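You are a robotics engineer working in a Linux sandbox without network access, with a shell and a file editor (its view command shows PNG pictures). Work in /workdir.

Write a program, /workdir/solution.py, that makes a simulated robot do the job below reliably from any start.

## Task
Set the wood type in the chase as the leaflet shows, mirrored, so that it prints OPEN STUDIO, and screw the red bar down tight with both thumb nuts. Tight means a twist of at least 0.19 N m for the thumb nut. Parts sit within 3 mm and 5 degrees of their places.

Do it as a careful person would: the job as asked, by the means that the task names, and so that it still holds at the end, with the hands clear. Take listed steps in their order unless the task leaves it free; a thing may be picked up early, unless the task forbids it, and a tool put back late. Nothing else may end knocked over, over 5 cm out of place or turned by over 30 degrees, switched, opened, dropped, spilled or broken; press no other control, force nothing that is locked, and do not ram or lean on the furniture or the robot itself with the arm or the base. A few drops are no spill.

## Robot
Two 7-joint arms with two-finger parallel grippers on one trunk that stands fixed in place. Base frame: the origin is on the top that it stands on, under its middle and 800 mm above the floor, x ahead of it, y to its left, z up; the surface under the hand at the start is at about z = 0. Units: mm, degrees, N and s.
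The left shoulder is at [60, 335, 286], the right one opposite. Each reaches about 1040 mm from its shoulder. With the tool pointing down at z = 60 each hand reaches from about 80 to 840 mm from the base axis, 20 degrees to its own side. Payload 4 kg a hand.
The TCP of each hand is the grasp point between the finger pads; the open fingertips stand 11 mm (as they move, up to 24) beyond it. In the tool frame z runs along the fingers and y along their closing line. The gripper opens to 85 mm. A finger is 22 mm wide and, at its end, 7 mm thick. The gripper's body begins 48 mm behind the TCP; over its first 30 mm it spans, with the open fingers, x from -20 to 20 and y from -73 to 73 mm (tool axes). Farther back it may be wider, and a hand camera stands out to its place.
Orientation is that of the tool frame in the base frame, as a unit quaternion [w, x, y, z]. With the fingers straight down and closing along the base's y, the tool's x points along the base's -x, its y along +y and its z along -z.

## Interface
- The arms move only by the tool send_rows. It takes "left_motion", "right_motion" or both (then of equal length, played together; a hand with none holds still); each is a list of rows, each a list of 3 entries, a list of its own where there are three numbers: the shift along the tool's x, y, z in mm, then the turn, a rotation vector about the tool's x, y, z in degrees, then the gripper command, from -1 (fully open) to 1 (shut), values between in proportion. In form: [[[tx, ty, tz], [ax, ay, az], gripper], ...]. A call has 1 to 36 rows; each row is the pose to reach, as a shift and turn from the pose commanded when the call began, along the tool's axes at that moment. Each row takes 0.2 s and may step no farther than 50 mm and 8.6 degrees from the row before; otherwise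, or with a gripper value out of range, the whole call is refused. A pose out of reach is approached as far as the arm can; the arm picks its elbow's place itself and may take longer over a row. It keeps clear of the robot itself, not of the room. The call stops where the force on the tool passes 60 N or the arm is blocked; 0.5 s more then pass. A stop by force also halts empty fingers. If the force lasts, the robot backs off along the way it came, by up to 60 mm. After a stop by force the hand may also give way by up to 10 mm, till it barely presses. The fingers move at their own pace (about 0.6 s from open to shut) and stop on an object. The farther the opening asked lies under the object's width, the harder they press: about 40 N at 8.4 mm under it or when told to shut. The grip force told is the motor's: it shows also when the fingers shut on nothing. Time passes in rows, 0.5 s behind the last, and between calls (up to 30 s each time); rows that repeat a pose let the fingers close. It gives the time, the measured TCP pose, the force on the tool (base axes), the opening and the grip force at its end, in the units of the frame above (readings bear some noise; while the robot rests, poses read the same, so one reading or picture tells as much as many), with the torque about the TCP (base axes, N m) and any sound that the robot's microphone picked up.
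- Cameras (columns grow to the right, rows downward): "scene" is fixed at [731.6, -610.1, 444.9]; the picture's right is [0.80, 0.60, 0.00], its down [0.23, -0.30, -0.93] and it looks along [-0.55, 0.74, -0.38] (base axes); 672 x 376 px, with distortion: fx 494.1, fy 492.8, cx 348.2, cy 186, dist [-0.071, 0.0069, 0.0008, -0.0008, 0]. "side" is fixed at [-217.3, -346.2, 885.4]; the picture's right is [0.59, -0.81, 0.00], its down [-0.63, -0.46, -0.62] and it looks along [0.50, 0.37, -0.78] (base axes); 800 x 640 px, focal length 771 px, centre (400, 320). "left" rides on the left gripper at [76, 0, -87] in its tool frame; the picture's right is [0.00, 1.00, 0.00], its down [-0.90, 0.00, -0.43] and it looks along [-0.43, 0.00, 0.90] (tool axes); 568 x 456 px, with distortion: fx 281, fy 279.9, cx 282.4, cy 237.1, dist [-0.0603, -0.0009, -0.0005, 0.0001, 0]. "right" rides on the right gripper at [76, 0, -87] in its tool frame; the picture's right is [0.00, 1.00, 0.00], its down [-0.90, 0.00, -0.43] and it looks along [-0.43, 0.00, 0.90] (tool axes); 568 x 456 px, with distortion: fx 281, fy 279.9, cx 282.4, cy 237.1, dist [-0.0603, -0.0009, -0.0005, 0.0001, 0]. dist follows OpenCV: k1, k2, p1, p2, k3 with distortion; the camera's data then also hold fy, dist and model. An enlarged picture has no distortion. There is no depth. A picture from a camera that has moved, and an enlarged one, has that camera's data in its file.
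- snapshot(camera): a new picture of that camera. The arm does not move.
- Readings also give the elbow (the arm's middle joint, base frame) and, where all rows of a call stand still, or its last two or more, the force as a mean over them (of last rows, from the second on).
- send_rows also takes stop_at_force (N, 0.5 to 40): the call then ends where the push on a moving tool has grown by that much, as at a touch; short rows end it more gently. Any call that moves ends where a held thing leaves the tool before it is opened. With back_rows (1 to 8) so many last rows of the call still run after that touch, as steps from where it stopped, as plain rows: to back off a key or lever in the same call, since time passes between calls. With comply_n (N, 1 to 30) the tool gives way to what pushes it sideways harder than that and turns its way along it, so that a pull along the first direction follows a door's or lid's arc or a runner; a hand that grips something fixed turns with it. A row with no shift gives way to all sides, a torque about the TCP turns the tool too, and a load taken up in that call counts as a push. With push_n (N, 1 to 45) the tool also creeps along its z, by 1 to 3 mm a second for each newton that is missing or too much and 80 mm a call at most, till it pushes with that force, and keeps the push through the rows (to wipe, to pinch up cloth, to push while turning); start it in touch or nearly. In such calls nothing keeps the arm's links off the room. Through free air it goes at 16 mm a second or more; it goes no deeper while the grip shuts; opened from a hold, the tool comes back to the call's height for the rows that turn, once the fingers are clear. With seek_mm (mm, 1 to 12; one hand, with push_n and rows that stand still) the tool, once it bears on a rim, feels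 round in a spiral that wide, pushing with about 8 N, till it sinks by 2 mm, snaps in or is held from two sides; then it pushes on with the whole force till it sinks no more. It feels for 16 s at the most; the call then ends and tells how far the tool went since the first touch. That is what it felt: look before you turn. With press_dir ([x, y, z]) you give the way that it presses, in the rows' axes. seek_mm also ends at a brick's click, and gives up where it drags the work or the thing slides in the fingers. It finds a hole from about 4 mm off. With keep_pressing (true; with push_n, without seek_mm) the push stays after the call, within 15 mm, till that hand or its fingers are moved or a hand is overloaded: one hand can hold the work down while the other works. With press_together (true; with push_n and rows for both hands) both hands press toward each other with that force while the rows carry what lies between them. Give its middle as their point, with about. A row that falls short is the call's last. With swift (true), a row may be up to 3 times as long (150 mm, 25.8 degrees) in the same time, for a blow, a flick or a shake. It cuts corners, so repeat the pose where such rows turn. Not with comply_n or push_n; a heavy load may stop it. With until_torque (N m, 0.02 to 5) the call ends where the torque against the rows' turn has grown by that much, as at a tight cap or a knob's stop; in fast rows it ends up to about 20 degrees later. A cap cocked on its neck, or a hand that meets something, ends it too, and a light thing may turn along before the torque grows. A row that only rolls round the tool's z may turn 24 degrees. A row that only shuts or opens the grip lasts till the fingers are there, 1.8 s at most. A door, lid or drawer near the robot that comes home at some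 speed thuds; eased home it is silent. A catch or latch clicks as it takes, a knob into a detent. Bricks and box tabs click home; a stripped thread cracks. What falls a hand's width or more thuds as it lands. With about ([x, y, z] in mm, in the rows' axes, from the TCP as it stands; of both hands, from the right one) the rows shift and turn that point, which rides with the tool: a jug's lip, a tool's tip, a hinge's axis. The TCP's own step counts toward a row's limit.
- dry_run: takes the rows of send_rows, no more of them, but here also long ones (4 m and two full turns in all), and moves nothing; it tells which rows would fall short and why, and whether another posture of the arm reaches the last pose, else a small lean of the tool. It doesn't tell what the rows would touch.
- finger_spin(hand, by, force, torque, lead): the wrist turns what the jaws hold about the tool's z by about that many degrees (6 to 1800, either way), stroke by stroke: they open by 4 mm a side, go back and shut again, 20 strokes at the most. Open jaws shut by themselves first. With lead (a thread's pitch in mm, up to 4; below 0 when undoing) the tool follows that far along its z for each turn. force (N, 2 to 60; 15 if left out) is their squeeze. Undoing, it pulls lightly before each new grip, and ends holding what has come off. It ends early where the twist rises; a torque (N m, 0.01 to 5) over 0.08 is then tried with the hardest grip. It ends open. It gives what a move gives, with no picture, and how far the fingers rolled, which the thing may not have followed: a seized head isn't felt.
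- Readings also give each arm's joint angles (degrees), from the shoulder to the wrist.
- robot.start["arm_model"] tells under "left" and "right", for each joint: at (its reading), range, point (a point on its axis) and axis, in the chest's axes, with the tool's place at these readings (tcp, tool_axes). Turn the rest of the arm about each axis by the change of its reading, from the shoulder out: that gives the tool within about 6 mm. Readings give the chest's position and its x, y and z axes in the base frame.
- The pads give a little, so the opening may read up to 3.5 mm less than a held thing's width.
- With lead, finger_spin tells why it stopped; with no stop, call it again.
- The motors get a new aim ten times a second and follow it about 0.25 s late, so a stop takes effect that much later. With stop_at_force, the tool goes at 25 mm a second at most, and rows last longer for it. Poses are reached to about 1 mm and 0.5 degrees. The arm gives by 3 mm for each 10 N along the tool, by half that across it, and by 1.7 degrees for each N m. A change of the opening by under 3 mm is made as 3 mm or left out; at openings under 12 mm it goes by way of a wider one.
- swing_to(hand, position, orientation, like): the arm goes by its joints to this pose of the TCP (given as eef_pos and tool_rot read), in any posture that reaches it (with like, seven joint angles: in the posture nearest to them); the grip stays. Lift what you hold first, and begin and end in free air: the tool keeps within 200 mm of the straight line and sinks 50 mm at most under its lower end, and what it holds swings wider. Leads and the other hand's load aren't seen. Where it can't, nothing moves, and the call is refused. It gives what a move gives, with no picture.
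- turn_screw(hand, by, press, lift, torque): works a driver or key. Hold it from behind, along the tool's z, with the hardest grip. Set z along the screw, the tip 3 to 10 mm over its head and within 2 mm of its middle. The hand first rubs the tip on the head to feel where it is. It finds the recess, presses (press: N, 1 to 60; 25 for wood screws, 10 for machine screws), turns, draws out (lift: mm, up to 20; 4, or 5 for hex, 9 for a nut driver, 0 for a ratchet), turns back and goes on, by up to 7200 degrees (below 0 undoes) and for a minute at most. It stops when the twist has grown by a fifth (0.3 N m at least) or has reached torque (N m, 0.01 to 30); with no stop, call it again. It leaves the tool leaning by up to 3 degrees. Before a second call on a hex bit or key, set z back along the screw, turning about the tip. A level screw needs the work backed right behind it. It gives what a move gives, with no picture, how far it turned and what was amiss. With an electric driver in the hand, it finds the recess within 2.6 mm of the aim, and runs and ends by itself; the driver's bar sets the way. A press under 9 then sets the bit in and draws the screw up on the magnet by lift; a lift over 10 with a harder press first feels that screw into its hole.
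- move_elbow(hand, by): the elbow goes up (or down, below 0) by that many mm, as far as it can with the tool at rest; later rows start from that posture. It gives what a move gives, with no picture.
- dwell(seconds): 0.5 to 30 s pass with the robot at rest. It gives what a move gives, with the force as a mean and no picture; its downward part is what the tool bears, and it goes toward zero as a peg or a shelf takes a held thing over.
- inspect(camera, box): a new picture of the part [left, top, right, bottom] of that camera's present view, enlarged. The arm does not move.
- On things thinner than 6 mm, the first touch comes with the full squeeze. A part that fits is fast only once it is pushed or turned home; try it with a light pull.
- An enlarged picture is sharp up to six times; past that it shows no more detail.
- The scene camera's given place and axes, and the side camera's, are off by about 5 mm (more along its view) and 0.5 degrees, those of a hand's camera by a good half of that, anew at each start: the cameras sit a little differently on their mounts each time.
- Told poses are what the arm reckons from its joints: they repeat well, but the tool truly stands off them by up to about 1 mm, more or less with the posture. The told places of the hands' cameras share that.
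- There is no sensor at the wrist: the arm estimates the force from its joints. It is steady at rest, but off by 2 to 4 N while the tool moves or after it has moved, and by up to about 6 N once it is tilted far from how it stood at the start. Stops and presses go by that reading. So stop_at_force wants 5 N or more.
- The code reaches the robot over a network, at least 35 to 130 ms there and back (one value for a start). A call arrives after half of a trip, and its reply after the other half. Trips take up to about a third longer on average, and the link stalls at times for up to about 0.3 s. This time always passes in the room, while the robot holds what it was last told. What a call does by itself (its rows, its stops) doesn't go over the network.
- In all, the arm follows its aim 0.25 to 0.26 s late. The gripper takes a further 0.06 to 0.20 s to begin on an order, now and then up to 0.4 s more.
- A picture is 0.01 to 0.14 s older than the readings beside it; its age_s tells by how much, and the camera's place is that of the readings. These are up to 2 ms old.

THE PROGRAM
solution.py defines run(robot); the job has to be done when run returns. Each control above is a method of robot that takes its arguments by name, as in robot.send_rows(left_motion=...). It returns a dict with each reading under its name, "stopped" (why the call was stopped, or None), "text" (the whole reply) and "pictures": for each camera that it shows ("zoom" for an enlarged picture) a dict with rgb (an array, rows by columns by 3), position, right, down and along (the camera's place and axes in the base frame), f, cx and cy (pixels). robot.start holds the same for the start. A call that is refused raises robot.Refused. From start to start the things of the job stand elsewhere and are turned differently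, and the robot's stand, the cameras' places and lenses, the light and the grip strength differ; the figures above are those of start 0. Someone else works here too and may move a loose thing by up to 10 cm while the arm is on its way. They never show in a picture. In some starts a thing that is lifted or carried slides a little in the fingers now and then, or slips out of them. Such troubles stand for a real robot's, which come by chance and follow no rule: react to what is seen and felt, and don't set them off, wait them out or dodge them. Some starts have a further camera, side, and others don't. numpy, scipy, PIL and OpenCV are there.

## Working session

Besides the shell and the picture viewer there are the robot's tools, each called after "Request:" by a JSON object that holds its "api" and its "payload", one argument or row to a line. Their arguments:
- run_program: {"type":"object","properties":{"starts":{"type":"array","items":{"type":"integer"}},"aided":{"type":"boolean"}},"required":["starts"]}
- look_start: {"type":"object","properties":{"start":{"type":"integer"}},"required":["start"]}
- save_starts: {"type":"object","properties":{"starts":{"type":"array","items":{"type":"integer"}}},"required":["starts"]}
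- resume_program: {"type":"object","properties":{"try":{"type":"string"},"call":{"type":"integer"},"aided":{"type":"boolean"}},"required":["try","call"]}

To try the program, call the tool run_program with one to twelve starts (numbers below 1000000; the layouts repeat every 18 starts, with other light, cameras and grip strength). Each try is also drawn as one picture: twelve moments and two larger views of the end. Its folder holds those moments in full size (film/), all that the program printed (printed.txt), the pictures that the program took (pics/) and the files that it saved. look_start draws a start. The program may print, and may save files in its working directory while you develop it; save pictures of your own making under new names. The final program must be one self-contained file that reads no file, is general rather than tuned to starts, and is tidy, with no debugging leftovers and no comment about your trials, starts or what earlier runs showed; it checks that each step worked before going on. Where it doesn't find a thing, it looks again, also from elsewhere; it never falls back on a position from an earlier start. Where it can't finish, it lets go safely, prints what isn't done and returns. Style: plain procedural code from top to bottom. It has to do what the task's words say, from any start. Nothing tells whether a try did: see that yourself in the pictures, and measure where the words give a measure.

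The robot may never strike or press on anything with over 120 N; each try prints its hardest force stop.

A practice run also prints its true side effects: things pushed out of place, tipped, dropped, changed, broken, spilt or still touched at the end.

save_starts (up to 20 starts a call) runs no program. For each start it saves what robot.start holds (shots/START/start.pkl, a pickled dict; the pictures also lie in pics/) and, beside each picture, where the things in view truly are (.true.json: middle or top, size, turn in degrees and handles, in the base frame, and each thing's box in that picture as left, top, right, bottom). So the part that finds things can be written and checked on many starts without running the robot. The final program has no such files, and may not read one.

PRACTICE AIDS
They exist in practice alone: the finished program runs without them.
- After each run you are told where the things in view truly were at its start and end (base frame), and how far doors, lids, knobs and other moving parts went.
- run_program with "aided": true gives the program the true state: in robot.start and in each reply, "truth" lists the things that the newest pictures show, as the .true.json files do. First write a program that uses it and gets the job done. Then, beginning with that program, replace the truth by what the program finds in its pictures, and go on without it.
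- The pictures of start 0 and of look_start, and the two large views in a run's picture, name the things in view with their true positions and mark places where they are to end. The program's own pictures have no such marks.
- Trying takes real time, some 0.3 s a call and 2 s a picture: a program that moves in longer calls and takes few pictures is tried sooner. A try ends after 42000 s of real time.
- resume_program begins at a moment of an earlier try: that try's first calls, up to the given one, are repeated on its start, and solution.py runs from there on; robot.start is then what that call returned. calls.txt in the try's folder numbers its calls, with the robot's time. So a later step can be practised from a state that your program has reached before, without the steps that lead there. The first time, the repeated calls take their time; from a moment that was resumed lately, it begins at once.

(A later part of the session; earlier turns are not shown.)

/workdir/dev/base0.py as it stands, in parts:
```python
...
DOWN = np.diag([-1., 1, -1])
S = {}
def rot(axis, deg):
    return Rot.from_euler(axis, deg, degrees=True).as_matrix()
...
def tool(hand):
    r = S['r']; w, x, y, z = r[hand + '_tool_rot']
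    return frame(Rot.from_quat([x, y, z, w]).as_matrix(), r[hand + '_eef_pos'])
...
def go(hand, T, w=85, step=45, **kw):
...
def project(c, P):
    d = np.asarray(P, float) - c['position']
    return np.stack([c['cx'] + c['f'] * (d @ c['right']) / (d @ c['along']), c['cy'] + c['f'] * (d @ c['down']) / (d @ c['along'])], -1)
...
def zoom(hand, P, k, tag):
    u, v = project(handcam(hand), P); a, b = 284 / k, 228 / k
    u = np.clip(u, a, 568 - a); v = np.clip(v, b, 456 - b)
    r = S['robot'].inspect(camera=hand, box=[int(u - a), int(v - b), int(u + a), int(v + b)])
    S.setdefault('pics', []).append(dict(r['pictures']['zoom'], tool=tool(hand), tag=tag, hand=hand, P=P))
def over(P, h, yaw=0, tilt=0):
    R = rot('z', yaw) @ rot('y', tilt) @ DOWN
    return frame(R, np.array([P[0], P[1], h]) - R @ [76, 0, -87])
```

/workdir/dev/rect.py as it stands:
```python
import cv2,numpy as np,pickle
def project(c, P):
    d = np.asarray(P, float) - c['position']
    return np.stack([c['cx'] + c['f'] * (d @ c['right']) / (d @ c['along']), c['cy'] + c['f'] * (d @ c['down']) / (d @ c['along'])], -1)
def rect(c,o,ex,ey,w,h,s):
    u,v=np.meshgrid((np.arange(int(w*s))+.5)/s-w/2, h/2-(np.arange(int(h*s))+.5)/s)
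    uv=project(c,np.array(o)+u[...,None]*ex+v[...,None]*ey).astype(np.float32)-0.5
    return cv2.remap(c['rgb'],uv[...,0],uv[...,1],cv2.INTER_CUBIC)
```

Request:
{"api": "run_program", "payload": {
  "starts": [7]
}}

```text
start 7: the program ran to its end; ended at 76 s after 67 calls; force stops 0; side effects: none; picture: runs/006_start7/film.png
truly, at the start (base frame, mm): blank spacer middle [452.0, -149.0, 17.0], turned 139.0 degrees; letter o block middle [247.0, 260.0, 21.0], turned -90.0 degrees; letter p block middle [360.0, -250.0, 21.0], turned -170.0 degrees; letter e block middle [247.0, 196.0, 21.0], turned -90.0 degrees; letter n block middle [432.0, -240.0, 21.0], turned -69.0 degrees; blank spacer middle [140.0, -276.0, 8.0], turned -122.0 degrees; letter s block middle [187.0, -203.0, 16.0], turned -93.0 degrees; letter t block middle [331.0, 260.0, 21.0], turned -90.0 degrees; letter u block middle [387.0, -101.0, 21.0], turned 172.0 degrees; letter d block middle [280.0, -190.0, 21.0], turned -104.0 degrees; letter i block middle [331.0, 196.0, 21.0], turned -90.0 degrees; letter o block middle [247.0, 324.0, 21.0], turned -90.0 degrees; spacing strip middle [435.0, 50.0, 17.0], turned -90.0 degrees; red foot bar middle [417.0, 262.0, 14.0], turned -90.0 degrees; thumb nut middle [423.0, 438.0, 7.0], turned -70.0 degrees; thumb nut middle [473.0, -91.0, 11.0], turned -21.0 degrees
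truly, at the end (base frame, mm): blank spacer middle [452.0, -149.0, 17.0], turned 139.0 degrees; letter o block middle [247.0, 260.0, 21.0], turned -90.0 degrees; letter p block middle [360.0, -250.0, 21.0], turned -170.0 degrees; letter e block middle [247.0, 196.0, 21.0], turned -90.0 degrees; letter n block middle [432.0, -240.0, 21.0], turned -69.0 degrees; blank spacer middle [140.0, -276.0, 8.0], turned -122.0 degrees; letter s block middle [187.0, -203.0, 16.0], turned -93.0 degrees; letter t block middle [331.0, 260.0, 21.0], turned -90.0 degrees; letter u block middle [387.0, -101.0, 21.0], turned 172.0 degrees; letter d block middle [280.0, -190.0, 21.0], turned -104.0 degrees; letter i block middle [331.0, 196.0, 21.0], turned -90.0 degrees; letter o block middle [247.0, 324.0, 21.0], turned -90.0 degrees; spacing strip middle [435.0, 50.0, 17.0], turned -90.0 degrees; red foot bar middle [417.0, 262.0, 14.0], turned -90.0 degrees; thumb nut middle [423.0, 438.0, 7.0], turned -70.0 degrees; thumb nut middle [473.0, -91.0, 11.0], turned -21.0 degrees
1  0.1 -0.2] q [ 87.  28.  42.  97. -21.  63. -84.] 
right t24.4 [290.  50. 200.] err [ 0.1 -0.4 -0.3] [ 0.2 -0.1 -0. ] q [  92.   30.   50.   97.  -26.   65. -114.] 
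right t27.7 [258.  50. 215.] err [-0.5 -0.5 -0.1] [ 0.1 -0.2  0.3] q [ 84.  23.  30.  99. -12.  62. -50.] 
right t29.6 [175.  50. 182.] err [0.  0.2 1.1] [-0.3  0.  -0.4] q [128.  26.  48. 113.   8.  46. -89.] 
right t34.4 [290. -65. 182.] err [-0.3 -0.1 -0.5] [-0.3  0.  -0.1] q [ 29.   9.  -1. 131. -40.  34.  93.] 
right t37.1 [290.  89. 214.] err [-0.6  0.5 -0.3] [ 0.6  0.2 -0.4] q [76. 41. 18. 68. -2. 89. 30.] 
right t39.7 [241.  78. 210.] err [ 0.7  0.5 -0.2] [-0.4 -0.5  0.6] q [86. 30.  7. 91. 21. 70. 62.] 
right t43.2 [300. -50. 300.] err [0.8 0.6 0. ] [-0.  -0.4 -0.1] q [70.  9. 25. 99. -4. 73. 16.] 
right t45.4 [300.   0. 300.] err [-0.5  0.2  0.1] [ 0.1 -0.1 -0.3] q [ 80.  16.  34.  92.  -9.  75. -45.] 
right t47.8 [ 300. -150.  300.] err [-1.2  0.7  0.1] [0.2 0.  0.3] q [ 73.  -1.  36. 108.   0.  72. -36.] 
right t49.7 [ 200. -130.  100.] err [0.4 0.8 0.2] [-0.1 -0.1  0. ] q [ 77.  15.  27. 140. -16.  27.  -7.] 
right t52.8 [ 150. -100.  100.] err [ 0.7 -0.1 -0.1] [ 0.2  0.  -0.2] q [ 75.  15.   8. 139.  -5.  26.  27.] 
right t54.0 [ 60. -90. 100.] err [0.6 0.2 0.1] [-0.2 -0.   0.3] q [ 96.  14.   8. 140.  -5.  26.   6.] 
right t55.2 [ 150. -100.  100.] err [ 0.4 -0.4  0.8] [-0.5 -0.2 -0.2] q [ 75.  15.   9. 139.  -6.  26.  29.] 
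right t57.4 [ 250. -200.   70.] err [-1.   0.6  0.4] [ 0.4 -0.   0. ] q [ 45.  20.  13. 144. -14.  16.  41.] 
right t59.3 [ 190. -280.   70.] err [-0.2 -0.5 -0.3] [ 0.1  0.  -0.1] q [ 21.  25.  12. 144. -15.  33.  65.] 
right t60.3 [ 150. -300.   70.] err [ 0.5 -0.3  0.2] [-0.3 -0.1 -0. ] q [ 15.  34.  12. 140. -12.  43.  69.] 
right t63.1 [ 320. -300.   70.] err [0.1 1.1 0.5] [0.3 0.1 0.1] q [-24.  31.   2. 136. -49.  38. 102.] 
right t65.5 [ 320. -300.   70.] err [-0.6  0.5  0.8] [-0.2 -0.1 -0. ] q [ 73.  43.  55. 132. -13.  34.  18.] 
right t67.0 [ 320. -300.  150.] err [0.7 0.  0.4] [-0.1 -0.3  0.4] q [ 53.  10.  54. 134. -13.  41.  41.] 
right t70.0 [290.  50. 150.] err [ 1.6 -1.8 -2. ] [-0.1  0.2 -0.3] q [ 77.  30.  27. 101. -16.  53.  47.] 
right t72.2 [200. 300. 100.] err [-0.2  0.7  0.1] [0.2 0.  0.2] q [ 87.  58.  24.  54. -22.  72.  24.] 
right t73.8 [130. 306.  80.] err [  4.3 -59.4  17.8] [0.  0.  0.2] q [ 88.  58.  24.  55. -21.  71.  23.] 
right t75.9 [290.  50. 150.] err [0.4 0.4 0.2] [-0.2 -0.1 -0. ] q [ 76.  29.  26. 101. -16.  53.  46.]
```

```bash
cd /workdir; head -9 runs/006_start7/printed.txt; python3 -c "
import cv2,numpy as np,pickle
P=pickle.load(open('runs/006_start7/pics.pkl','rb'))
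ims=[cv2.resize(p['rgb'][:,:,::-1],(568,456)) for p in P if p['tag']=='mast']+[cv2.resize(P[21]['rgb'][:,:,::-1],(568,456))]
cv2.imwrite('tmp/m.png',np.hstack(ims))
"; ls runs/006_start7/film
```

```text
left 1.9 [20.9, 14.3, -5.5, 85.5, 1.4, 80.2, 153.5] [159.1, 298.0, 694.0] chest axes: [[1.0, 0.0, 0.0], [0.0, 1.0, 0.0], [0.0, 0.0, 1.0]] None
right 1.9 [-10.4, 22.1, -32.1, 87.3, 12.0, 74.0, 156.9] [211.9, -364.2, 676.9] chest axes: [[1.0, 0.0, 0.0], [0.0, 1.0, 0.0], [0.0, 0.0, 1.0]] None
left t6.9 [330. 420. 330.] err [ 0.4 -0.4  0.3] [-0.2  0.1  0.2] q [ -2.  -4.  16. 106.   1.  78. 117.] 
left t9.6 [300. 600. 330.] err [-1.  -0.5 -0.6] [ 0.2  0.1 -0. ] q [-16.   8.  38.  95.  -5.  79.  74.] 
right t12.6 [290.  50. 200.] err [ 0.8 -0.2  1. ] [0.  0.  0.3] q [57. 24. -2. 96.  1. 60. 76.] 
right t14.8 [290.  50. 200.] err [ 0.3  0.1 -0.2] [-0.2  0.1 -0.6] q [65. 24. 10. 96. -5. 60. 35.] 
right t17.2 [290.  50. 200.] err [ 0.5  0.9 -0.1] [ 0.4 -0.1  0.1] q [72. 25. 19. 97. -9. 60. -6.] 
right t20.2 [290.  50. 200.] err [-0.1  0.3 -0.6] [-0.3 -0.   0.2] q [ 80.  26.  30.  97. -15.  61. -44.] 
right t22.4 [290.  50. 200.] err [-0.3  0.3  0.5] [-0.1  0.1 -0.2] q [ 87.  28.  42.  97. -21.  63. -84.] 
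00_0s.png
01_7s.png
02_13s.png
03_20s.png
04_28s.png
05_34s.png
06_45s.png
07_53s.png
08_59s.png
09_66s.png
10_72s.png
11_76s.png
```

View /workdir/tmp/m.png

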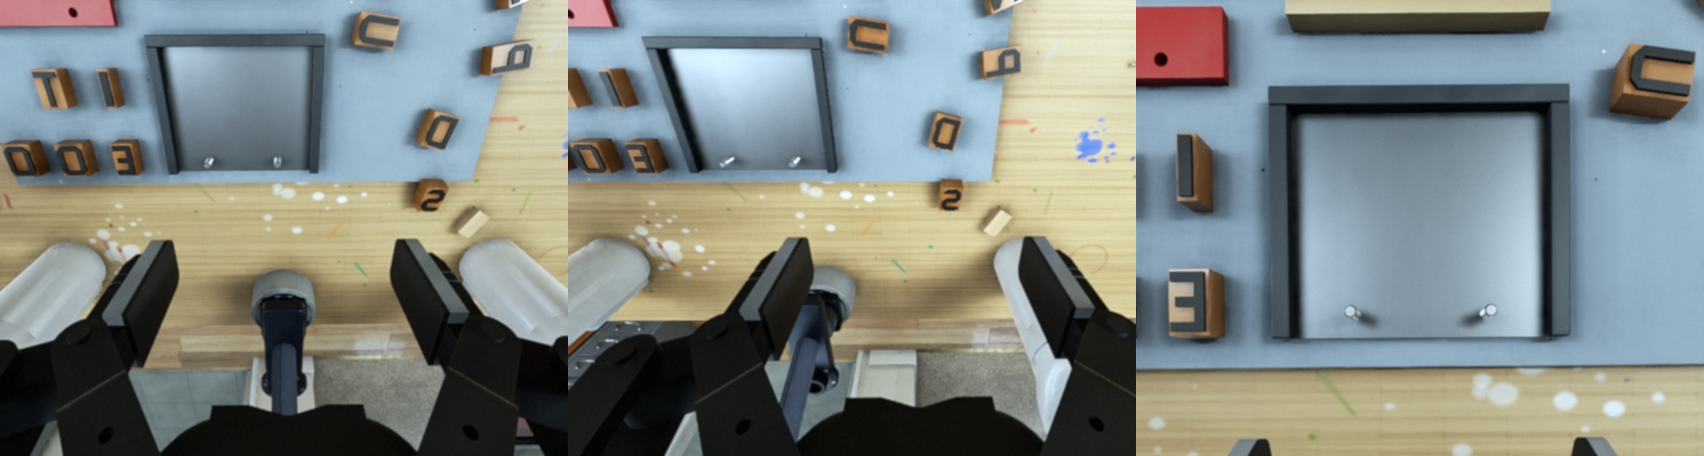

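```bash
cd /workdir; cat > dev/fit0.py <<'E'
import cv2,numpy as np,pickle
from scipy.spatial.transform import Rotation as Rot
from scipy.optimize import least_squares
np.set_printoptions(precision=2,suppress=True,linewidth=200)
def frame(R, p):
    T = np.eye(4); T[:3, :3] = R; T[:3, 3] = p; return T
def twist(x): return frame(Rot.from_rotvec(x[3:6],degrees=True).as_matrix(), x[:3])
def cam(p): return frame(np.c_[p['right'],p['down'],p['along']],p['position'])
def seg(a,b,n1,n2,rho,n):
    a,b=np.array(a,float),np.array(b,float); t=(b-a)/np.linalg.norm(b-a); s=(np.arange(n)+.5)/n*.9+.05
    return np.c_[a+s[:,None]*(b-a),np.tile(np.r_[t,n1,n2,rho],(n,1))]
def box(lo,hi,rho,n,which='tvb'):
    out=[];E=np.eye(3)
    for k in range(3):
        i,j=(k+1)%3,(k+2)%3
        for si in (-1,1):
            for sj in (-1,1):
                a=np.array(lo,float);b=a.copy();b[k]=hi[k]
                a[i]=b[i]=hi[i] if si>0 else lo[i]; a[j]=b[j]=hi[j] if sj>0 else lo[j]
                kind='v' if k==2 else ('t' if a[2]==hi[2] else 'b')
                if kind in which: out.append(seg(a,b,si*E[i],sj*E[j],rho,n[k]))
    return np.vstack(out)
def ring(c,r,n,rho=0):
    a=np.arange(n)*2*np.pi/n; d=np.c_[np.cos(a),np.sin(a),0*a]
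    return np.c_[c+r*d,-d[:,1],d[:,0],0*a,d,np.tile([0,0,1.],(n,1)),np.full(n,rho)]
def proj(E,M,v):
    eye=np.linalg.inv(M)[:3,3]; P,t,a,b,rho=E[:,:3],E[:,3:6],E[:,6:9],E[:,9:12],E[:,12:13]
    ray=eye-P; fa=(a*ray).sum(1)>0; fb=(b*ray).sum(1)>0
    n=np.cross(ray,t); n/=np.linalg.norm(n,axis=1)[:,None]; n*=np.sign((n*(a+b)).sum(1))[:,None]
    n=np.where((fa&fb)[:,None],(a+b)*.7071,n)
    P=P+rho*(n-a-b)
    C=P@M[:3,:3].T+M[:3,3]; D=t@M[:3,:3].T
    uv=C[:,:2]/C[:,2:]*v['f']+[v['cx']-.5,v['cy']-.5]
    d=D[:,:2]-C[:,:2]/C[:,2:]*D[:,2:]; d/=np.linalg.norm(d,axis=1)[:,None]
    return uv,np.c_[-d[:,1],d[:,0]],fa|fb,C[:,2]/v['f']
def search(v,uv,nrm,reach):
    if 'img' not in v: v['img']=cv2.GaussianBlur(v['rgb'].astype(np.float32),(0,0),.7)
    K=int(np.ceil(reach.max()))+2; s=np.arange(-K,K+1); tan=nrm[:,::-1]*[1,-1]
    pr=0
    for o in (-2,0,2):
        g=(uv[:,None]+s[None,:,None]*nrm[:,None]+o*tan[:,None]).astype(np.float32)
        pr=pr+cv2.remap(v['img'],g[...,0],g[...,1],cv2.INTER_LINEAR,borderMode=cv2.BORDER_REPLICATE)/3
    g=np.linalg.norm(pr[:,2:]-pr[:,:-2],axis=2); s=s[2:-2]
    pk=(g[:,1:-1]>=g[:,2:])&(g[:,1:-1]>g[:,:-2])&(g[:,1:-1]>6)
    sc=pk*np.sqrt(g[:,1:-1])*np.exp(-(s/reach[:,None])**2)*(abs(s)<=reach[:,None]+.5)
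    k=sc.argmax(1); i=np.arange(len(k)); a,b,c=g[i,k],g[i,k+1],g[i,k+2]
    off=s[k]+.5*(a-c)/np.minimum(a-2*b+c,-1e-6)
    H,W=v['rgb'].shape[:2]
    return off,(sc[i,k]>0)&(uv[:,0]>3)&(uv[:,0]<W-4)&(uv[:,1]>3)&(uv[:,1]<H-4),b
def fit(x,fn,views,reaches,prior):
    x=np.array(x,float); x0=x.copy()
    for reach in reaches:
        obs=[]
        for k,v in enumerate(views):
            uv,n,vis,mm=proj(*fn(x,k),v); off,ok,g=search(v,uv,n,np.maximum(reach/mm,1.5))
            ok&=vis; obs.append((ok,uv[ok]+off[ok,None]*n[ok],n[ok],mm[ok]))
        def res(x):
            return np.concatenate([((proj(*fn(x,k),v)[0][o[0]]-o[1])*o[2]).sum(1)*o[3] for k,(v,o) in enumerate(zip(views,obs))])
        r=res(x); J=np.stack([(res(x+1e-3*e)-r)*1e3 for e in np.eye(len(x))],1); d=np.zeros(len(x))
        for _ in range(6):
            w=1/(1+((r+J@d)/(reach/4))**2)**2
            d=-np.linalg.solve(J.T@(J*w[:,None])+np.diag(prior**2.),J.T@(w*r)+prior**2.*(x-x0))
        x+=d
    return x,np.median(abs(r+J@d)),len(r)
def draw(v,E,M,k=1):
    im=cv2.resize(v['rgb'][...,::-1],None,fx=k,fy=k,interpolation=cv2.INTER_CUBIC); uv,n,vis,_=proj(E,M,v)
    for p in uv[vis]: cv2.circle(im,tuple((((p+.5)*k-.5)*16).astype(int)),12,(0,0,255),-1,cv2.LINE_AA,4)
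    return im
E
cat > dev/m2.py <<'E'
import sys; sys.path.insert(0,'dev')
from fit0 import *
P=pickle.load(open('runs/006_start7/pics.pkl','rb'))
V=[p for p in P if p['tag'] in('chase','stud')]
def chase(d):
    wi,wo,L,tb,rho,sx,sy,sz,sr=d
    return np.vstack([box([-L,wi,-10],[0,wo,0],rho,(30,3,1),'t'),box([-L,-wo,-10],[0,-wi,0],rho,(30,3,1),'t'),box([0,-wo,-10],[tb,wo,0],rho,(3,40,1),'t'),ring(np.array([-sx,sy,sz]),sr,16),ring(np.array([-sx,-sy,sz]),sr,16)])
def fn(x,k):
    T=twist(np.r_[x[:3],0,0,x[3]]); C=cam(V[k])@twist(x[4:10])
    if len(x)>19: C=twist(np.r_[x[19+k//3*3:22+k//3*3],0,0,0])@C
    return chase(x[10:19]),np.linalg.inv(C)@T
x=np.r_[370,50,24,0, np.zeros(6), 85,97,149,12,.8,133,44,10,3]
x,e,n=fit(x,fn,V,(6,4,3,2,1.5,1),np.r_[np.full(10,.01),np.full(9,100)]); print(x,e,n)
x,e,n=fit(x,fn,V,(2,1.5,1,1),np.r_[np.full(10,.01),np.full(9,.1)]); print(x,e,n)
x=np.r_[x,np.zeros(len(V))]
x,e,n=fit(x,fn,V,(1.5,1,.7,.5,.5),np.r_[np.full(10,.01),np.full(9,.1),np.full(len(V),1)]); print(x[:19],e,n); print(x[19:].reshape(-1,3).T)
np.save('tmp/x.npy',x)
cv2.imwrite('tmp/m.png',np.vstack([np.hstack([cv2.resize(draw(V[k],*fn(x,k)),(568,456)) for k in ks]) for ks in((21,22,23),(27,28,32))]))
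E
time python3 dev/m2.py
```

```text
[372.02  50.07  23.71   0.03  -0.89  -0.6    1.7   -0.45   0.26   0.26  85.    97.   149.    12.     0.8  133.    44.    10.     3.  ] 0.1691524350898154 3263
[373.48  50.21  22.72   0.1   -0.88  -0.     0.38  -0.39   0.27   0.21  86.18  97.38 150.53  10.79  -1.25 134.73  44.18  10.98   2.95] 0.14243466791948853 3249
[373.24  50.19  22.68   0.05  -0.94   0.09   1.03  -0.36   0.26   0.28  85.96  97.36 150.28  10.83  -1.17 134.36  44.09  11.05   2.95] 0.09837980432459453 3235
[[ 0.18 -0.12  0.01  0.03 -0.05 -0.02  0.04  0.01 -0.11 -0.15  0.19]
 [ 0.11  0.02 -0.05  0.07 -0.16 -0.07 -0.08  0.16 -0.07  0.02  0.04]
 [-0.22  0.06  0.07  0.12  0.19 -0.03  0.14  0.03 -0.18 -0.1  -0.09]]
real	0m12.018s
user	0m13.122s
sys	0m0.316s
```

View /workdir/tmp/m.png

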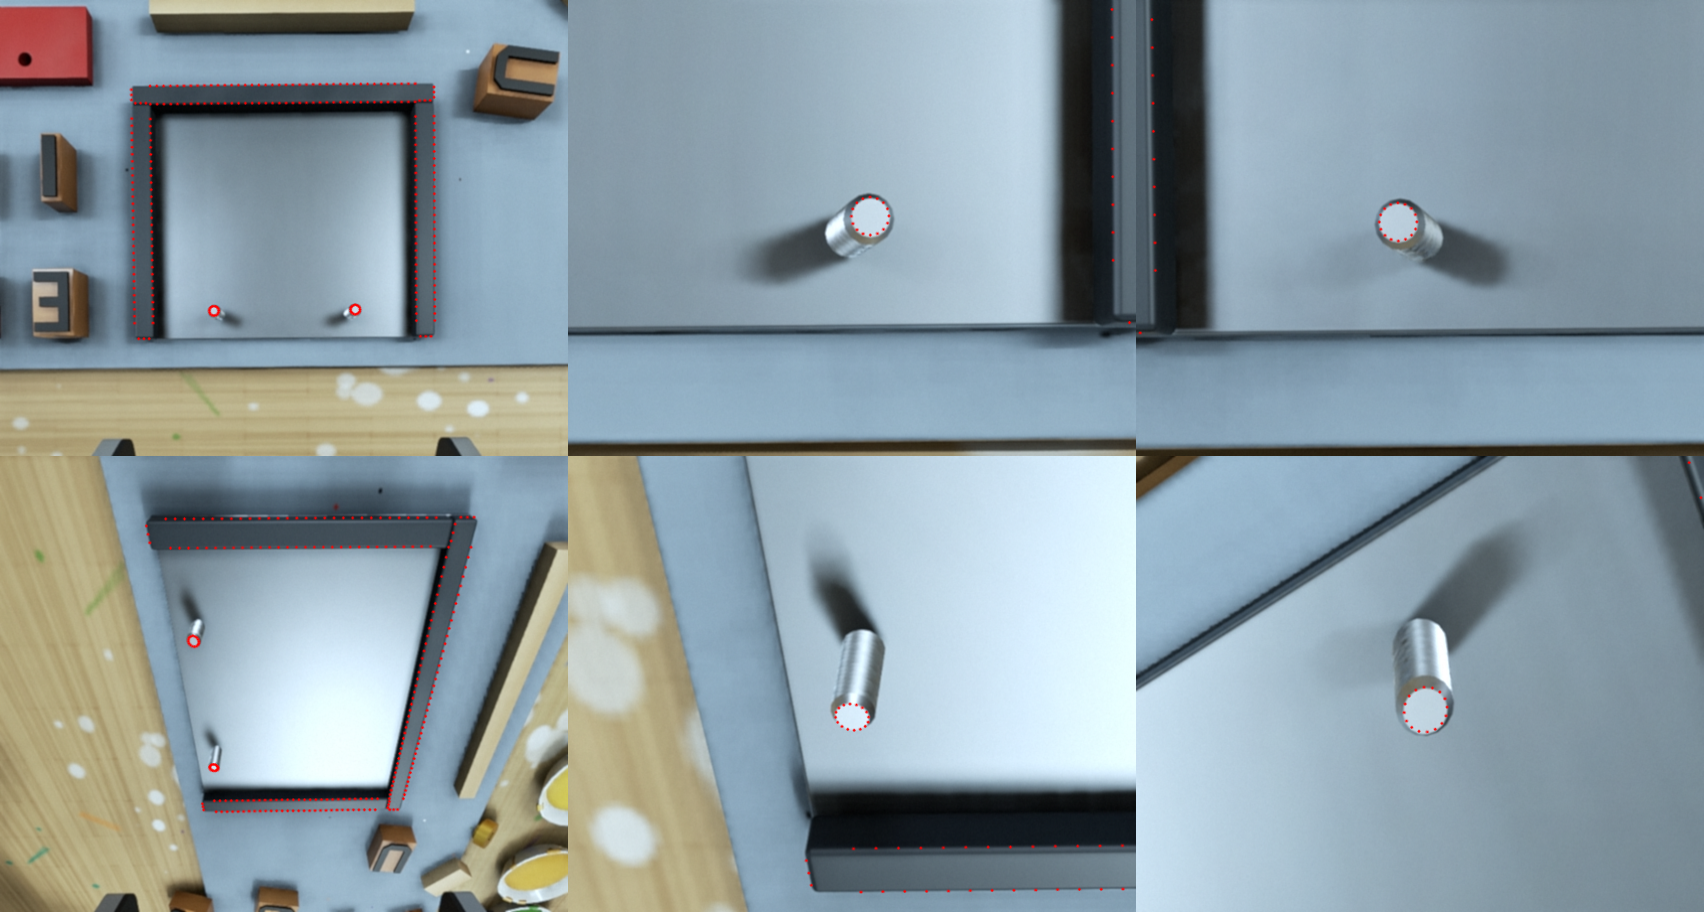

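```bash
cd /workdir; cat > dev/m3.py <<'E'
import sys; sys.path.insert(0,'dev')
import fit0
from fit0 import *
P=pickle.load(open('runs/006_start7/pics.pkl','rb'))
V=[p for p in P if p['tag'] in('chase','stud')]
x1=np.load('tmp/x.npy')
def chase(d):
    wi,wo,L,tb,rho,sx,sy,sz,sr=d
    return np.vstack([box([-L,wi,-10],[0,wo,0],rho,(30,3,1),'t'),box([-L,-wo,-10],[0,-wi,0],rho,(30,3,1),'t'),box([0,-wo,-10],[tb,wo,0],rho,(3,40,1),'t'),ring(np.array([-sx,sy,sz]),sr,16),ring(np.array([-sx,-sy,sz]),sr,16)])
keep={}
def fn(x,k):
    T=twist(np.r_[x[:3],0,0,x[3]]); C=cam(V[k])@twist(x[4:10])
    C=twist(np.r_[x[19+k//3*3:22+k//3*3],0,0,0])@C
    E=chase(x[10:19]); M=np.linalg.inv(C)@T
    if k not in keep:
        eye=np.linalg.inv(M)[:3,3]; ray=eye-E[:,:3]; keep[k]=(((E[:,6:9]*ray).sum(1)>0)!=((E[:,9:12]*ray).sum(1)>0)); keep[k][-32:]=True
        keep[k]&=~((abs(E[:,0])<.01)&(abs(E[:,1])>84))
    return E[keep[k]],M
for rho in (0.5,1.0,1.5,None):
    x=x1.copy(); x[[0,10,11,12,13,14,15]]=372.3,85,97,149,12,rho or 1,133.4; pr=np.r_[np.full(10,.01),np.full(9,.1),np.full(len(V),1)]; pr[14]=100 if rho else .1
    x,e,n=fit(x,fn,V,(1.5,1,.7,.5,.5),pr); print(x[:19],e,n)
np.save('tmp/x2.npy',x)
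E
python3 dev/m3.py
```

```text
[372.13  49.82  23.57  -0.06  -0.51  -0.19   1.47  -0.38   0.17   0.33  85.04  97.12 149.16  11.92   0.5  133.16  44.04  10.01   2.95] 0.09340180342790251 1942
[372.13  49.8   23.85  -0.08  -0.52  -0.29   1.53  -0.4    0.16   0.35  84.97  97.12 149.18  11.93   1.   133.16  44.03   9.7    2.96] 0.0900415371710081 1941
[372.13  49.78  24.13  -0.09  -0.52  -0.36   1.62  -0.41   0.16   0.37  84.89  97.12 149.19  11.93   1.5  133.14  44.02   9.38   2.97] 0.08821362475070406 1943
[372.13  49.79  24.06  -0.09  -0.52  -0.34   1.63  -0.4    0.16   0.36  84.9   97.11 149.18  11.92   1.38 133.14  44.02   9.45   2.96] 0.08867109163898364 1944
```

```bash
cd /workdir; cat > dev/m4.py <<'E'
import sys; sys.path.insert(0,'dev')
from fit0 import *
from rect import rect
mount=twist(np.load('tmp/x2.npy')[4:10])
P=pickle.load(open('runs/005_start7/pics.pkl','rb'))
for p in P:
    C=cam(p)@mount; p.update(position=C[:3,3],right=C[:3,0],down=C[:3,1],along=C[:3,2])
W=dict(u=31,n=33,p=30,d=32,e=26,i=13,t=28,o=34,sp=22); yaws=dict(u=172,n=-69,p=-170,d=-104,e=-90,i=-90,t=-90,o=-90,sp=139)
outs=[]
for p in P[:12]:
    k=p['tag']
    if k not in W: continue
    top=25 if k=='sp' else 29
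    def fn(x,_): return box([-x[3]/2,-x[4]/2,-16],[x[3]/2,x[4]/2,0],.5,(20,20,1),'t'),np.linalg.inv(cam(p))@twist(np.r_[x[0],x[1],top,0,0,x[2]])
    x,e,n=fit([p['P'][0],p['P'][1],yaws[k],W[k],42],fn,[p],(1.2,1,.7,.5,.5),np.full(5,.01)); print(k,x,round(e,3))
    if k=='sp': continue
    a=np.radians(x[2]); ex=np.array([np.cos(a),np.sin(a),0]); ey=np.array([-np.sin(a),np.cos(a),0])
    im=rect(p,[x[0],x[1],32],ex,ey,36,44,10)[...,::-1].copy()
    for g in range(-20,21,5):
        cv2.line(im,(180+g*10,0),(180+g*10,440),(0,255,0),1); cv2.line(im,(0,220+g*10),(360,220+g*10),(0,255,0),1)
    outs.append(im)
p=P[12]
def fn(x,_): return np.vstack([box([-x[3]/2,-x[4]/2,-9],[x[3]/2,x[4]/2,0],.5,(40,20,1),'t'),ring(np.array([x[5],x[6],0]),x[7],20),ring(np.array([-x[5],x[6],0]),x[7],20)]),np.linalg.inv(cam(p))@twist(np.r_[x[0],x[1],18,0,0,x[2]])
print('bar',fit([417,262,-90,169,46,44,-10,4.5],fn,[p],(2,1.5,1,.7,.7),np.full(8,.01)))
V=[P[13],P[20],P[27]]
def fn(x,k): return box([-x[3]/2,-x[4]/2,-16],[x[3]/2,x[4]/2,0],.5,(40,10,1),'t'),np.linalg.inv(cam(V[k]))@twist(np.r_[x[0],x[1],25,0,0,x[2]])
print('strip',fit([435,50,-90,169,13],fn,V,(2,1.5,1,.7,.7),np.full(5,.01)))
cv2.imwrite('tmp/m.png',np.vstack([np.hstack(outs[:4]),np.hstack(outs[4:])]))
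E
python3 dev/m4.py
```

```text
u [ 386.95 -101.12  171.87   29.27   41.85] 0.019
sp [ 450.92 -148.53  139.18   21.98   42.4 ] 0.015
n [ 431.74 -239.75  -68.8    32.21   41.3 ] 0.032
p [ 359.65 -249.52 -170.47   28.84   42.34] 0.012
d [ 279.89 -190.12 -103.61   32.27   41.17] 0.013
e [246.63 196.12 -90.02  26.21  40.71] 0.02
i [330.9  196.4  -90.19  13.1   40.54] 0.013
t [330.88 260.23 -90.07  28.16  40.52] 0.013
o [246.76 260.24 -90.09  34.28  40.67] 0.017
bar (array([416.13, 262.27, -90.14, 169.37,  46.22,  44.12, -10.96,   4.46]), np.float64(0.03513729316265175), 160)
strip (array([434.07,  49.89, -89.97, 169.37,  12.93]), np.float64(0.0734054154200332), 299)
```

View /workdir/tmp/m.png

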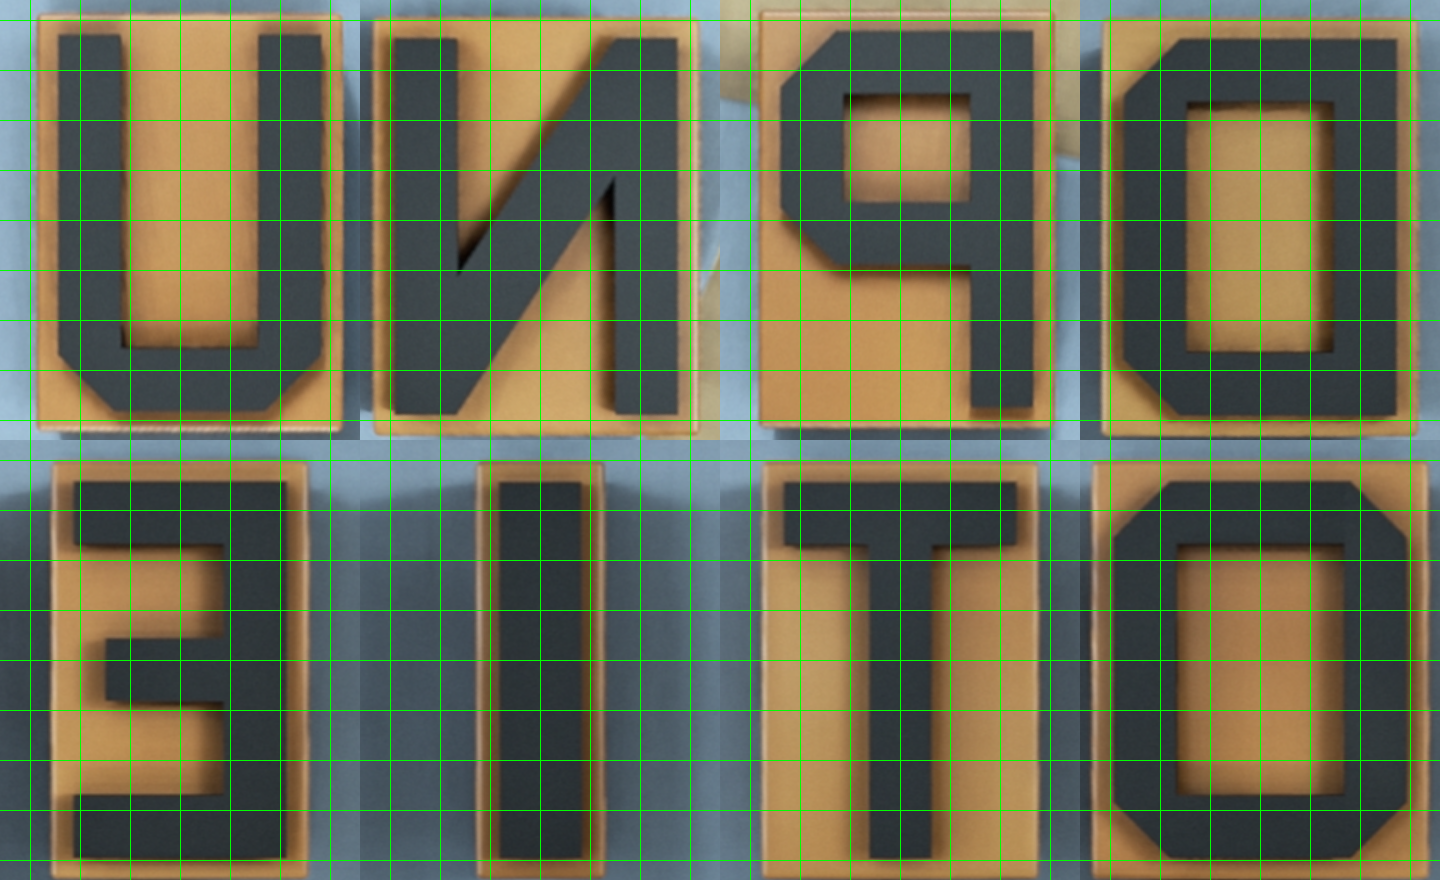

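```bash
cd /workdir
cat dev/base0.py > solution.py; cat >> solution.py <<'E'
def fixed(P, k, tag, hand):
    c = S['robot'].start['pictures']['scene']; u, v = project(c, P); a, b = 336 / k, 188 / k
    r = S['robot'].inspect(camera='scene', box=[int(u - a), int(v - b), int(u + a), int(v + b)])
    S.setdefault('pics', []).append(dict(r['pictures']['zoom'], tool=tool(hand), tag=tag, hand=hand, P=P, gap=S['r'][hand + '_finger_gap']))
def run(robot):
    S['robot'] = robot; S['r'] = robot.start
    for h in ('left', 'right'): S['r'] = robot.move_elbow(hand=h, by=300)
    go('left', frame(rot('z', 80) @ DOWN, [330, 420, 330]))
    go('left', frame(rot('z', 160) @ DOWN, [300, 600, 330]))
    c = robot.start['pictures']['scene']; P = np.array([330, -100, 150.]); d = P + [0, 0, 60] - c['position']; d /= np.linalg.norm(d)
    z = np.array([0, 0, -1.]); z -= d * (z @ d); z /= np.linalg.norm(z); y = np.cross(z, d); R = np.c_[d, y, z]
    print(c['position'], R)
    if R[1, 0] < 0: R = R @ rot('z', 180)
    for w in (85, 50, 30, 0):
        go('right', frame(R, P), w); go('right', frame(R, P), w); fixed(P - 70 * z, 2, 'face', 'right')
    go('right', frame(R @ rot('z', 90), P), 50); go('right', frame(R @ rot('z', 90), P), 50); fixed(P - 70 * z, 2, 'edge', 'right')
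    go('right', over((200, -150), 260, -180)); zoom('right', [187, -203, 25], 4, 's')
    go('right', over((190, -203), 260, -180)); zoom('right', [187, -203, 25], 4, 's')
    go('right', over((260, -203), 260, -180)); zoom('right', [187, -203, 25], 4, 's')
    go('right', frame(rot('z', -90) @ DOWN, [300, 50, 100]), 0)
    go('right', frame(rot('z', -90) @ DOWN, [300, 50, 45]), 0); go('right', frame(rot('z', -90) @ DOWN, [300, 50, 45]), 0)
    print(S['r']['right_force'], S['r']['right_finger_gap'])
    for i in range(14):
        r = S['r'] = robot.send_rows(right_motion=[[[0, 0, 1], [0, 0, 0], 1]] * 3); print(r['right_eef_pos'], r['right_force'])
    go('right', frame(rot('z', -90) @ DOWN, [300, 50, 50]), 0); t = S['r']['time']
    r = S['r'] = robot.send_rows(right_motion=[[[0, 0, 2 * i], [0, 0, 0], 1] for i in range(1, 12)], stop_at_force=6); print(r['time'] - t, r['right_eef_pos'], r['right_force'], r['stopped'], r['text'].splitlines()[-1])
    r = S['r'] = robot.send_rows(right_motion=[[[0, 0, 0], [0, 0, 0], 1]] * 3); print(r['right_eef_pos'], r['right_force'])
    r = S['r'] = robot.send_rows(right_motion=[[[0, 0, -10], [0, 0, 0], 1]] * 3); print(r['right_eef_pos'], r['right_force'])
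    go('right', frame(rot('z', -90) @ DOWN, [300, 50, 100]), 0)
    pickle.dump(S['pics'], open('pics.pkl', 'wb'))
E
```

```text
(no output)
```

Request:
{"api": "run_program", "payload": {
  "starts": [7]
}}

```text
start 7: the program ran to its end; ended at 59 s after 47 calls; force stops 0; side effects: none; picture: runs/007_start7/film.png
truly, at the start (base frame, mm): blank spacer middle [452.0, -149.0, 17.0], turned 139.0 degrees; letter o block middle [247.0, 260.0, 21.0], turned -90.0 degrees; letter p block middle [360.0, -250.0, 21.0], turned -170.0 degrees; letter e block middle [247.0, 196.0, 21.0], turned -90.0 degrees; letter n block middle [432.0, -240.0, 21.0], turned -69.0 degrees; blank spacer middle [140.0, -276.0, 8.0], turned -122.0 degrees; letter s block middle [187.0, -203.0, 16.0], turned -93.0 degrees; letter t block middle [331.0, 260.0, 21.0], turned -90.0 degrees; letter u block middle [387.0, -101.0, 21.0], turned 172.0 degrees; letter d block middle [280.0, -190.0, 21.0], turned -104.0 degrees; letter i block middle [331.0, 196.0, 21.0], turned -90.0 degrees; letter o block middle [247.0, 324.0, 21.0], turned -90.0 degrees; spacing strip middle [435.0, 50.0, 17.0], turned -90.0 degrees; red foot bar middle [417.0, 262.0, 14.0], turned -90.0 degrees; thumb nut middle [423.0, 438.0, 7.0], turned -70.0 degrees; thumb nut middle [473.0, -91.0, 11.0], turned -21.0 degrees
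truly, at the end (base frame, mm): blank spacer middle [452.0, -149.0, 17.0], turned 139.0 degrees; letter o block middle [247.0, 260.0, 21.0], turned -90.0 degrees; letter p block middle [360.0, -250.0, 21.0], turned -170.0 degrees; letter e block middle [247.0, 196.0, 21.0], turned -90.0 degrees; letter n block middle [432.0, -240.0, 21.0], turned -69.0 degrees; blank spacer middle [140.0, -276.0, 8.0], turned -122.0 degrees; letter s block middle [187.0, -203.0, 16.0], turned -93.0 degrees; letter t block middle [331.0, 260.0, 21.0], turned -90.0 degrees; letter u block middle [387.0, -101.0, 21.0], turned 172.0 degrees; letter d block middle [280.0, -190.0, 21.0], turned -104.0 degrees; letter i block middle [331.0, 196.0, 21.0], turned -90.0 degrees; letter o block middle [247.0, 324.0, 21.0], turned -90.0 degrees; spacing strip middle [435.0, 50.0, 17.0], turned -90.0 degrees; red foot bar middle [417.0, 262.0, 14.0], turned -90.0 degrees; thumb nut middle [423.0, 438.0, 7.0], turned -70.0 degrees; thumb nut middle [473.0, -91.0, 11.0], turned -21.0 degrees
[  39.8 -746.2  413.8] [[ 3.93701977e-01  9.12232929e-01 -1.13268870e-01]
 [ 8.76672011e-01 -4.09671922e-01 -2.52220343e-01]
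 [-2.76486778e-01  1.38777878e-17 -9.61017722e-01]]
[-0.6, -0.9, -1.3] 0.0
[300.0, 50.1, 44.6] [-0.5, -1.1, -1.1]
[300.1, 49.8, 43.7] [-0.7, -0.6, 0.0]
[300.0, 49.9, 42.6] [-0.4, -0.4, -0.3]
[300.0, 49.8, 41.6] [-0.6, -0.4, -0.3]
[299.9, 50.0, 40.6] [-0.4, -0.5, -0.6]
[300.2, 49.9, 39.7] [0.0, -0.2, 0.1]
[300.3, 49.8, 38.7] [0.4, 0.6, 0.4]
[300.1, 49.8, 37.7] [0.1, 0.2, 0.1]
[300.0, 49.9, 36.6] [0.2, -0.3, 0.5]
[300.1, 50.1, 36.1] [-0.4, 0.4, 1.6]
[300.1, 50.1, 36.1] [-0.9, -0.6, 4.9]
[300.1, 50.1, 36.1] [-1.2, -1.1, 7.2]
[300.1, 50.1, 36.1] [-1.5, -1.6, 9.0]
[300.1, 50.1, 36.1] [-2.2, -2.4, 12.5]
2.1000000000000014 [300.3, 48.8, 36.1] [-0.5, 1.5, 1.7] stopped in row 7 (right hand): the force on the tool changed by as much as was asked; the commanded pose now lies on the row's line, as far along as the tool got stopped in row 7 (right hand): the force on the tool changed by as much as was asked; the commanded pose now lies on the row's line, as far along as the tool got
[300.5, 49.0, 36.1] [-0.2, 1.5, 1.2]
[300.3, 48.7, 45.9] [-0.6, 2.3, -0.3]
```

```bash
cd /workdir; cat > dev/m5.py <<'E'
import sys; sys.path.insert(0,'dev')
from fit0 import *
from rect import rect
P=pickle.load(open('runs/007_start7/pics.pkl','rb'))
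outs=[]
for p in (P[0],P[1],P[2],P[4]):
    T=p['tool']; ex=T[:3,1] if p['tag']=='face' else T[:3,0]
    im=rect(p,T[:3,3]-90*T[:3,2]+(ex*25 if p['tag']=='edge' else 0),ex,-T[:3,2],200,260,2.2)[...,::-1]
    im=(255*(im/255.)**.6).astype(np.uint8).copy(); o=-25 if p['tag']=='edge' else 0
    for g in range(-120,121,20): cv2.line(im,(int((100+g+o)*2.2),0),(int((100+g+o)*2.2),600),(0,255,0) if g else (0,0,255),1)
    for g in range(-220,41,20): cv2.line(im,(0,int((220+g)*2.2)),(600,int((220+g)*2.2)),(0,255,0) if g else (0,0,255),1)
    outs.append(im); print(p['gap'])
cv2.imwrite('tmp/m.png',np.hstack(outs))
mount=twist(np.load('tmp/x2.npy')[4:10]); V=P[5:8]
for p in V:
    C=cam(p)@mount; p.update(position=C[:3,3],right=C[:3,0],down=C[:3,1],along=C[:3,2])
E_=box([-14.5,-21,-11.5],[14.5,21,8.5],.5,(20,20,10))
def fn(x,k): return E_,np.linalg.inv(cam(V[k]))@twist(np.r_[x[:3],0,0,0])@twist(np.r_[0,0,0,x[3:]])@twist([0,0,0,0,0,-93])
x,e,n=fit([187,-203,16,0,-14,0],fn,V,(2,1.5,1,1,.7),np.full(6,.01)); print(x,e)
T=cam(V[0])@fn(x,0)[1]
outs=[]
for p in V:
    im=rect(p,T[:3,3]+11.5*T[:3,2],T[:3,0],T[:3,1],36,44,10)[...,::-1].copy()
    for g in range(-20,21,5):
        cv2.line(im,(180+g*10,0),(180+g*10,440),(0,255,0),1); cv2.line(im,(0,220+g*10),(360,220+g*10),(0,255,0),1)
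    outs.append(im)
cv2.imwrite('tmp/m2.png',np.hstack(outs))
E
python3 dev/m5.py
```

```text
85.1
50.0
30.4
50.4
[ 186.45 -202.8    17.85    0.4   -14.29   -0.64] 0.06427960463649005
```

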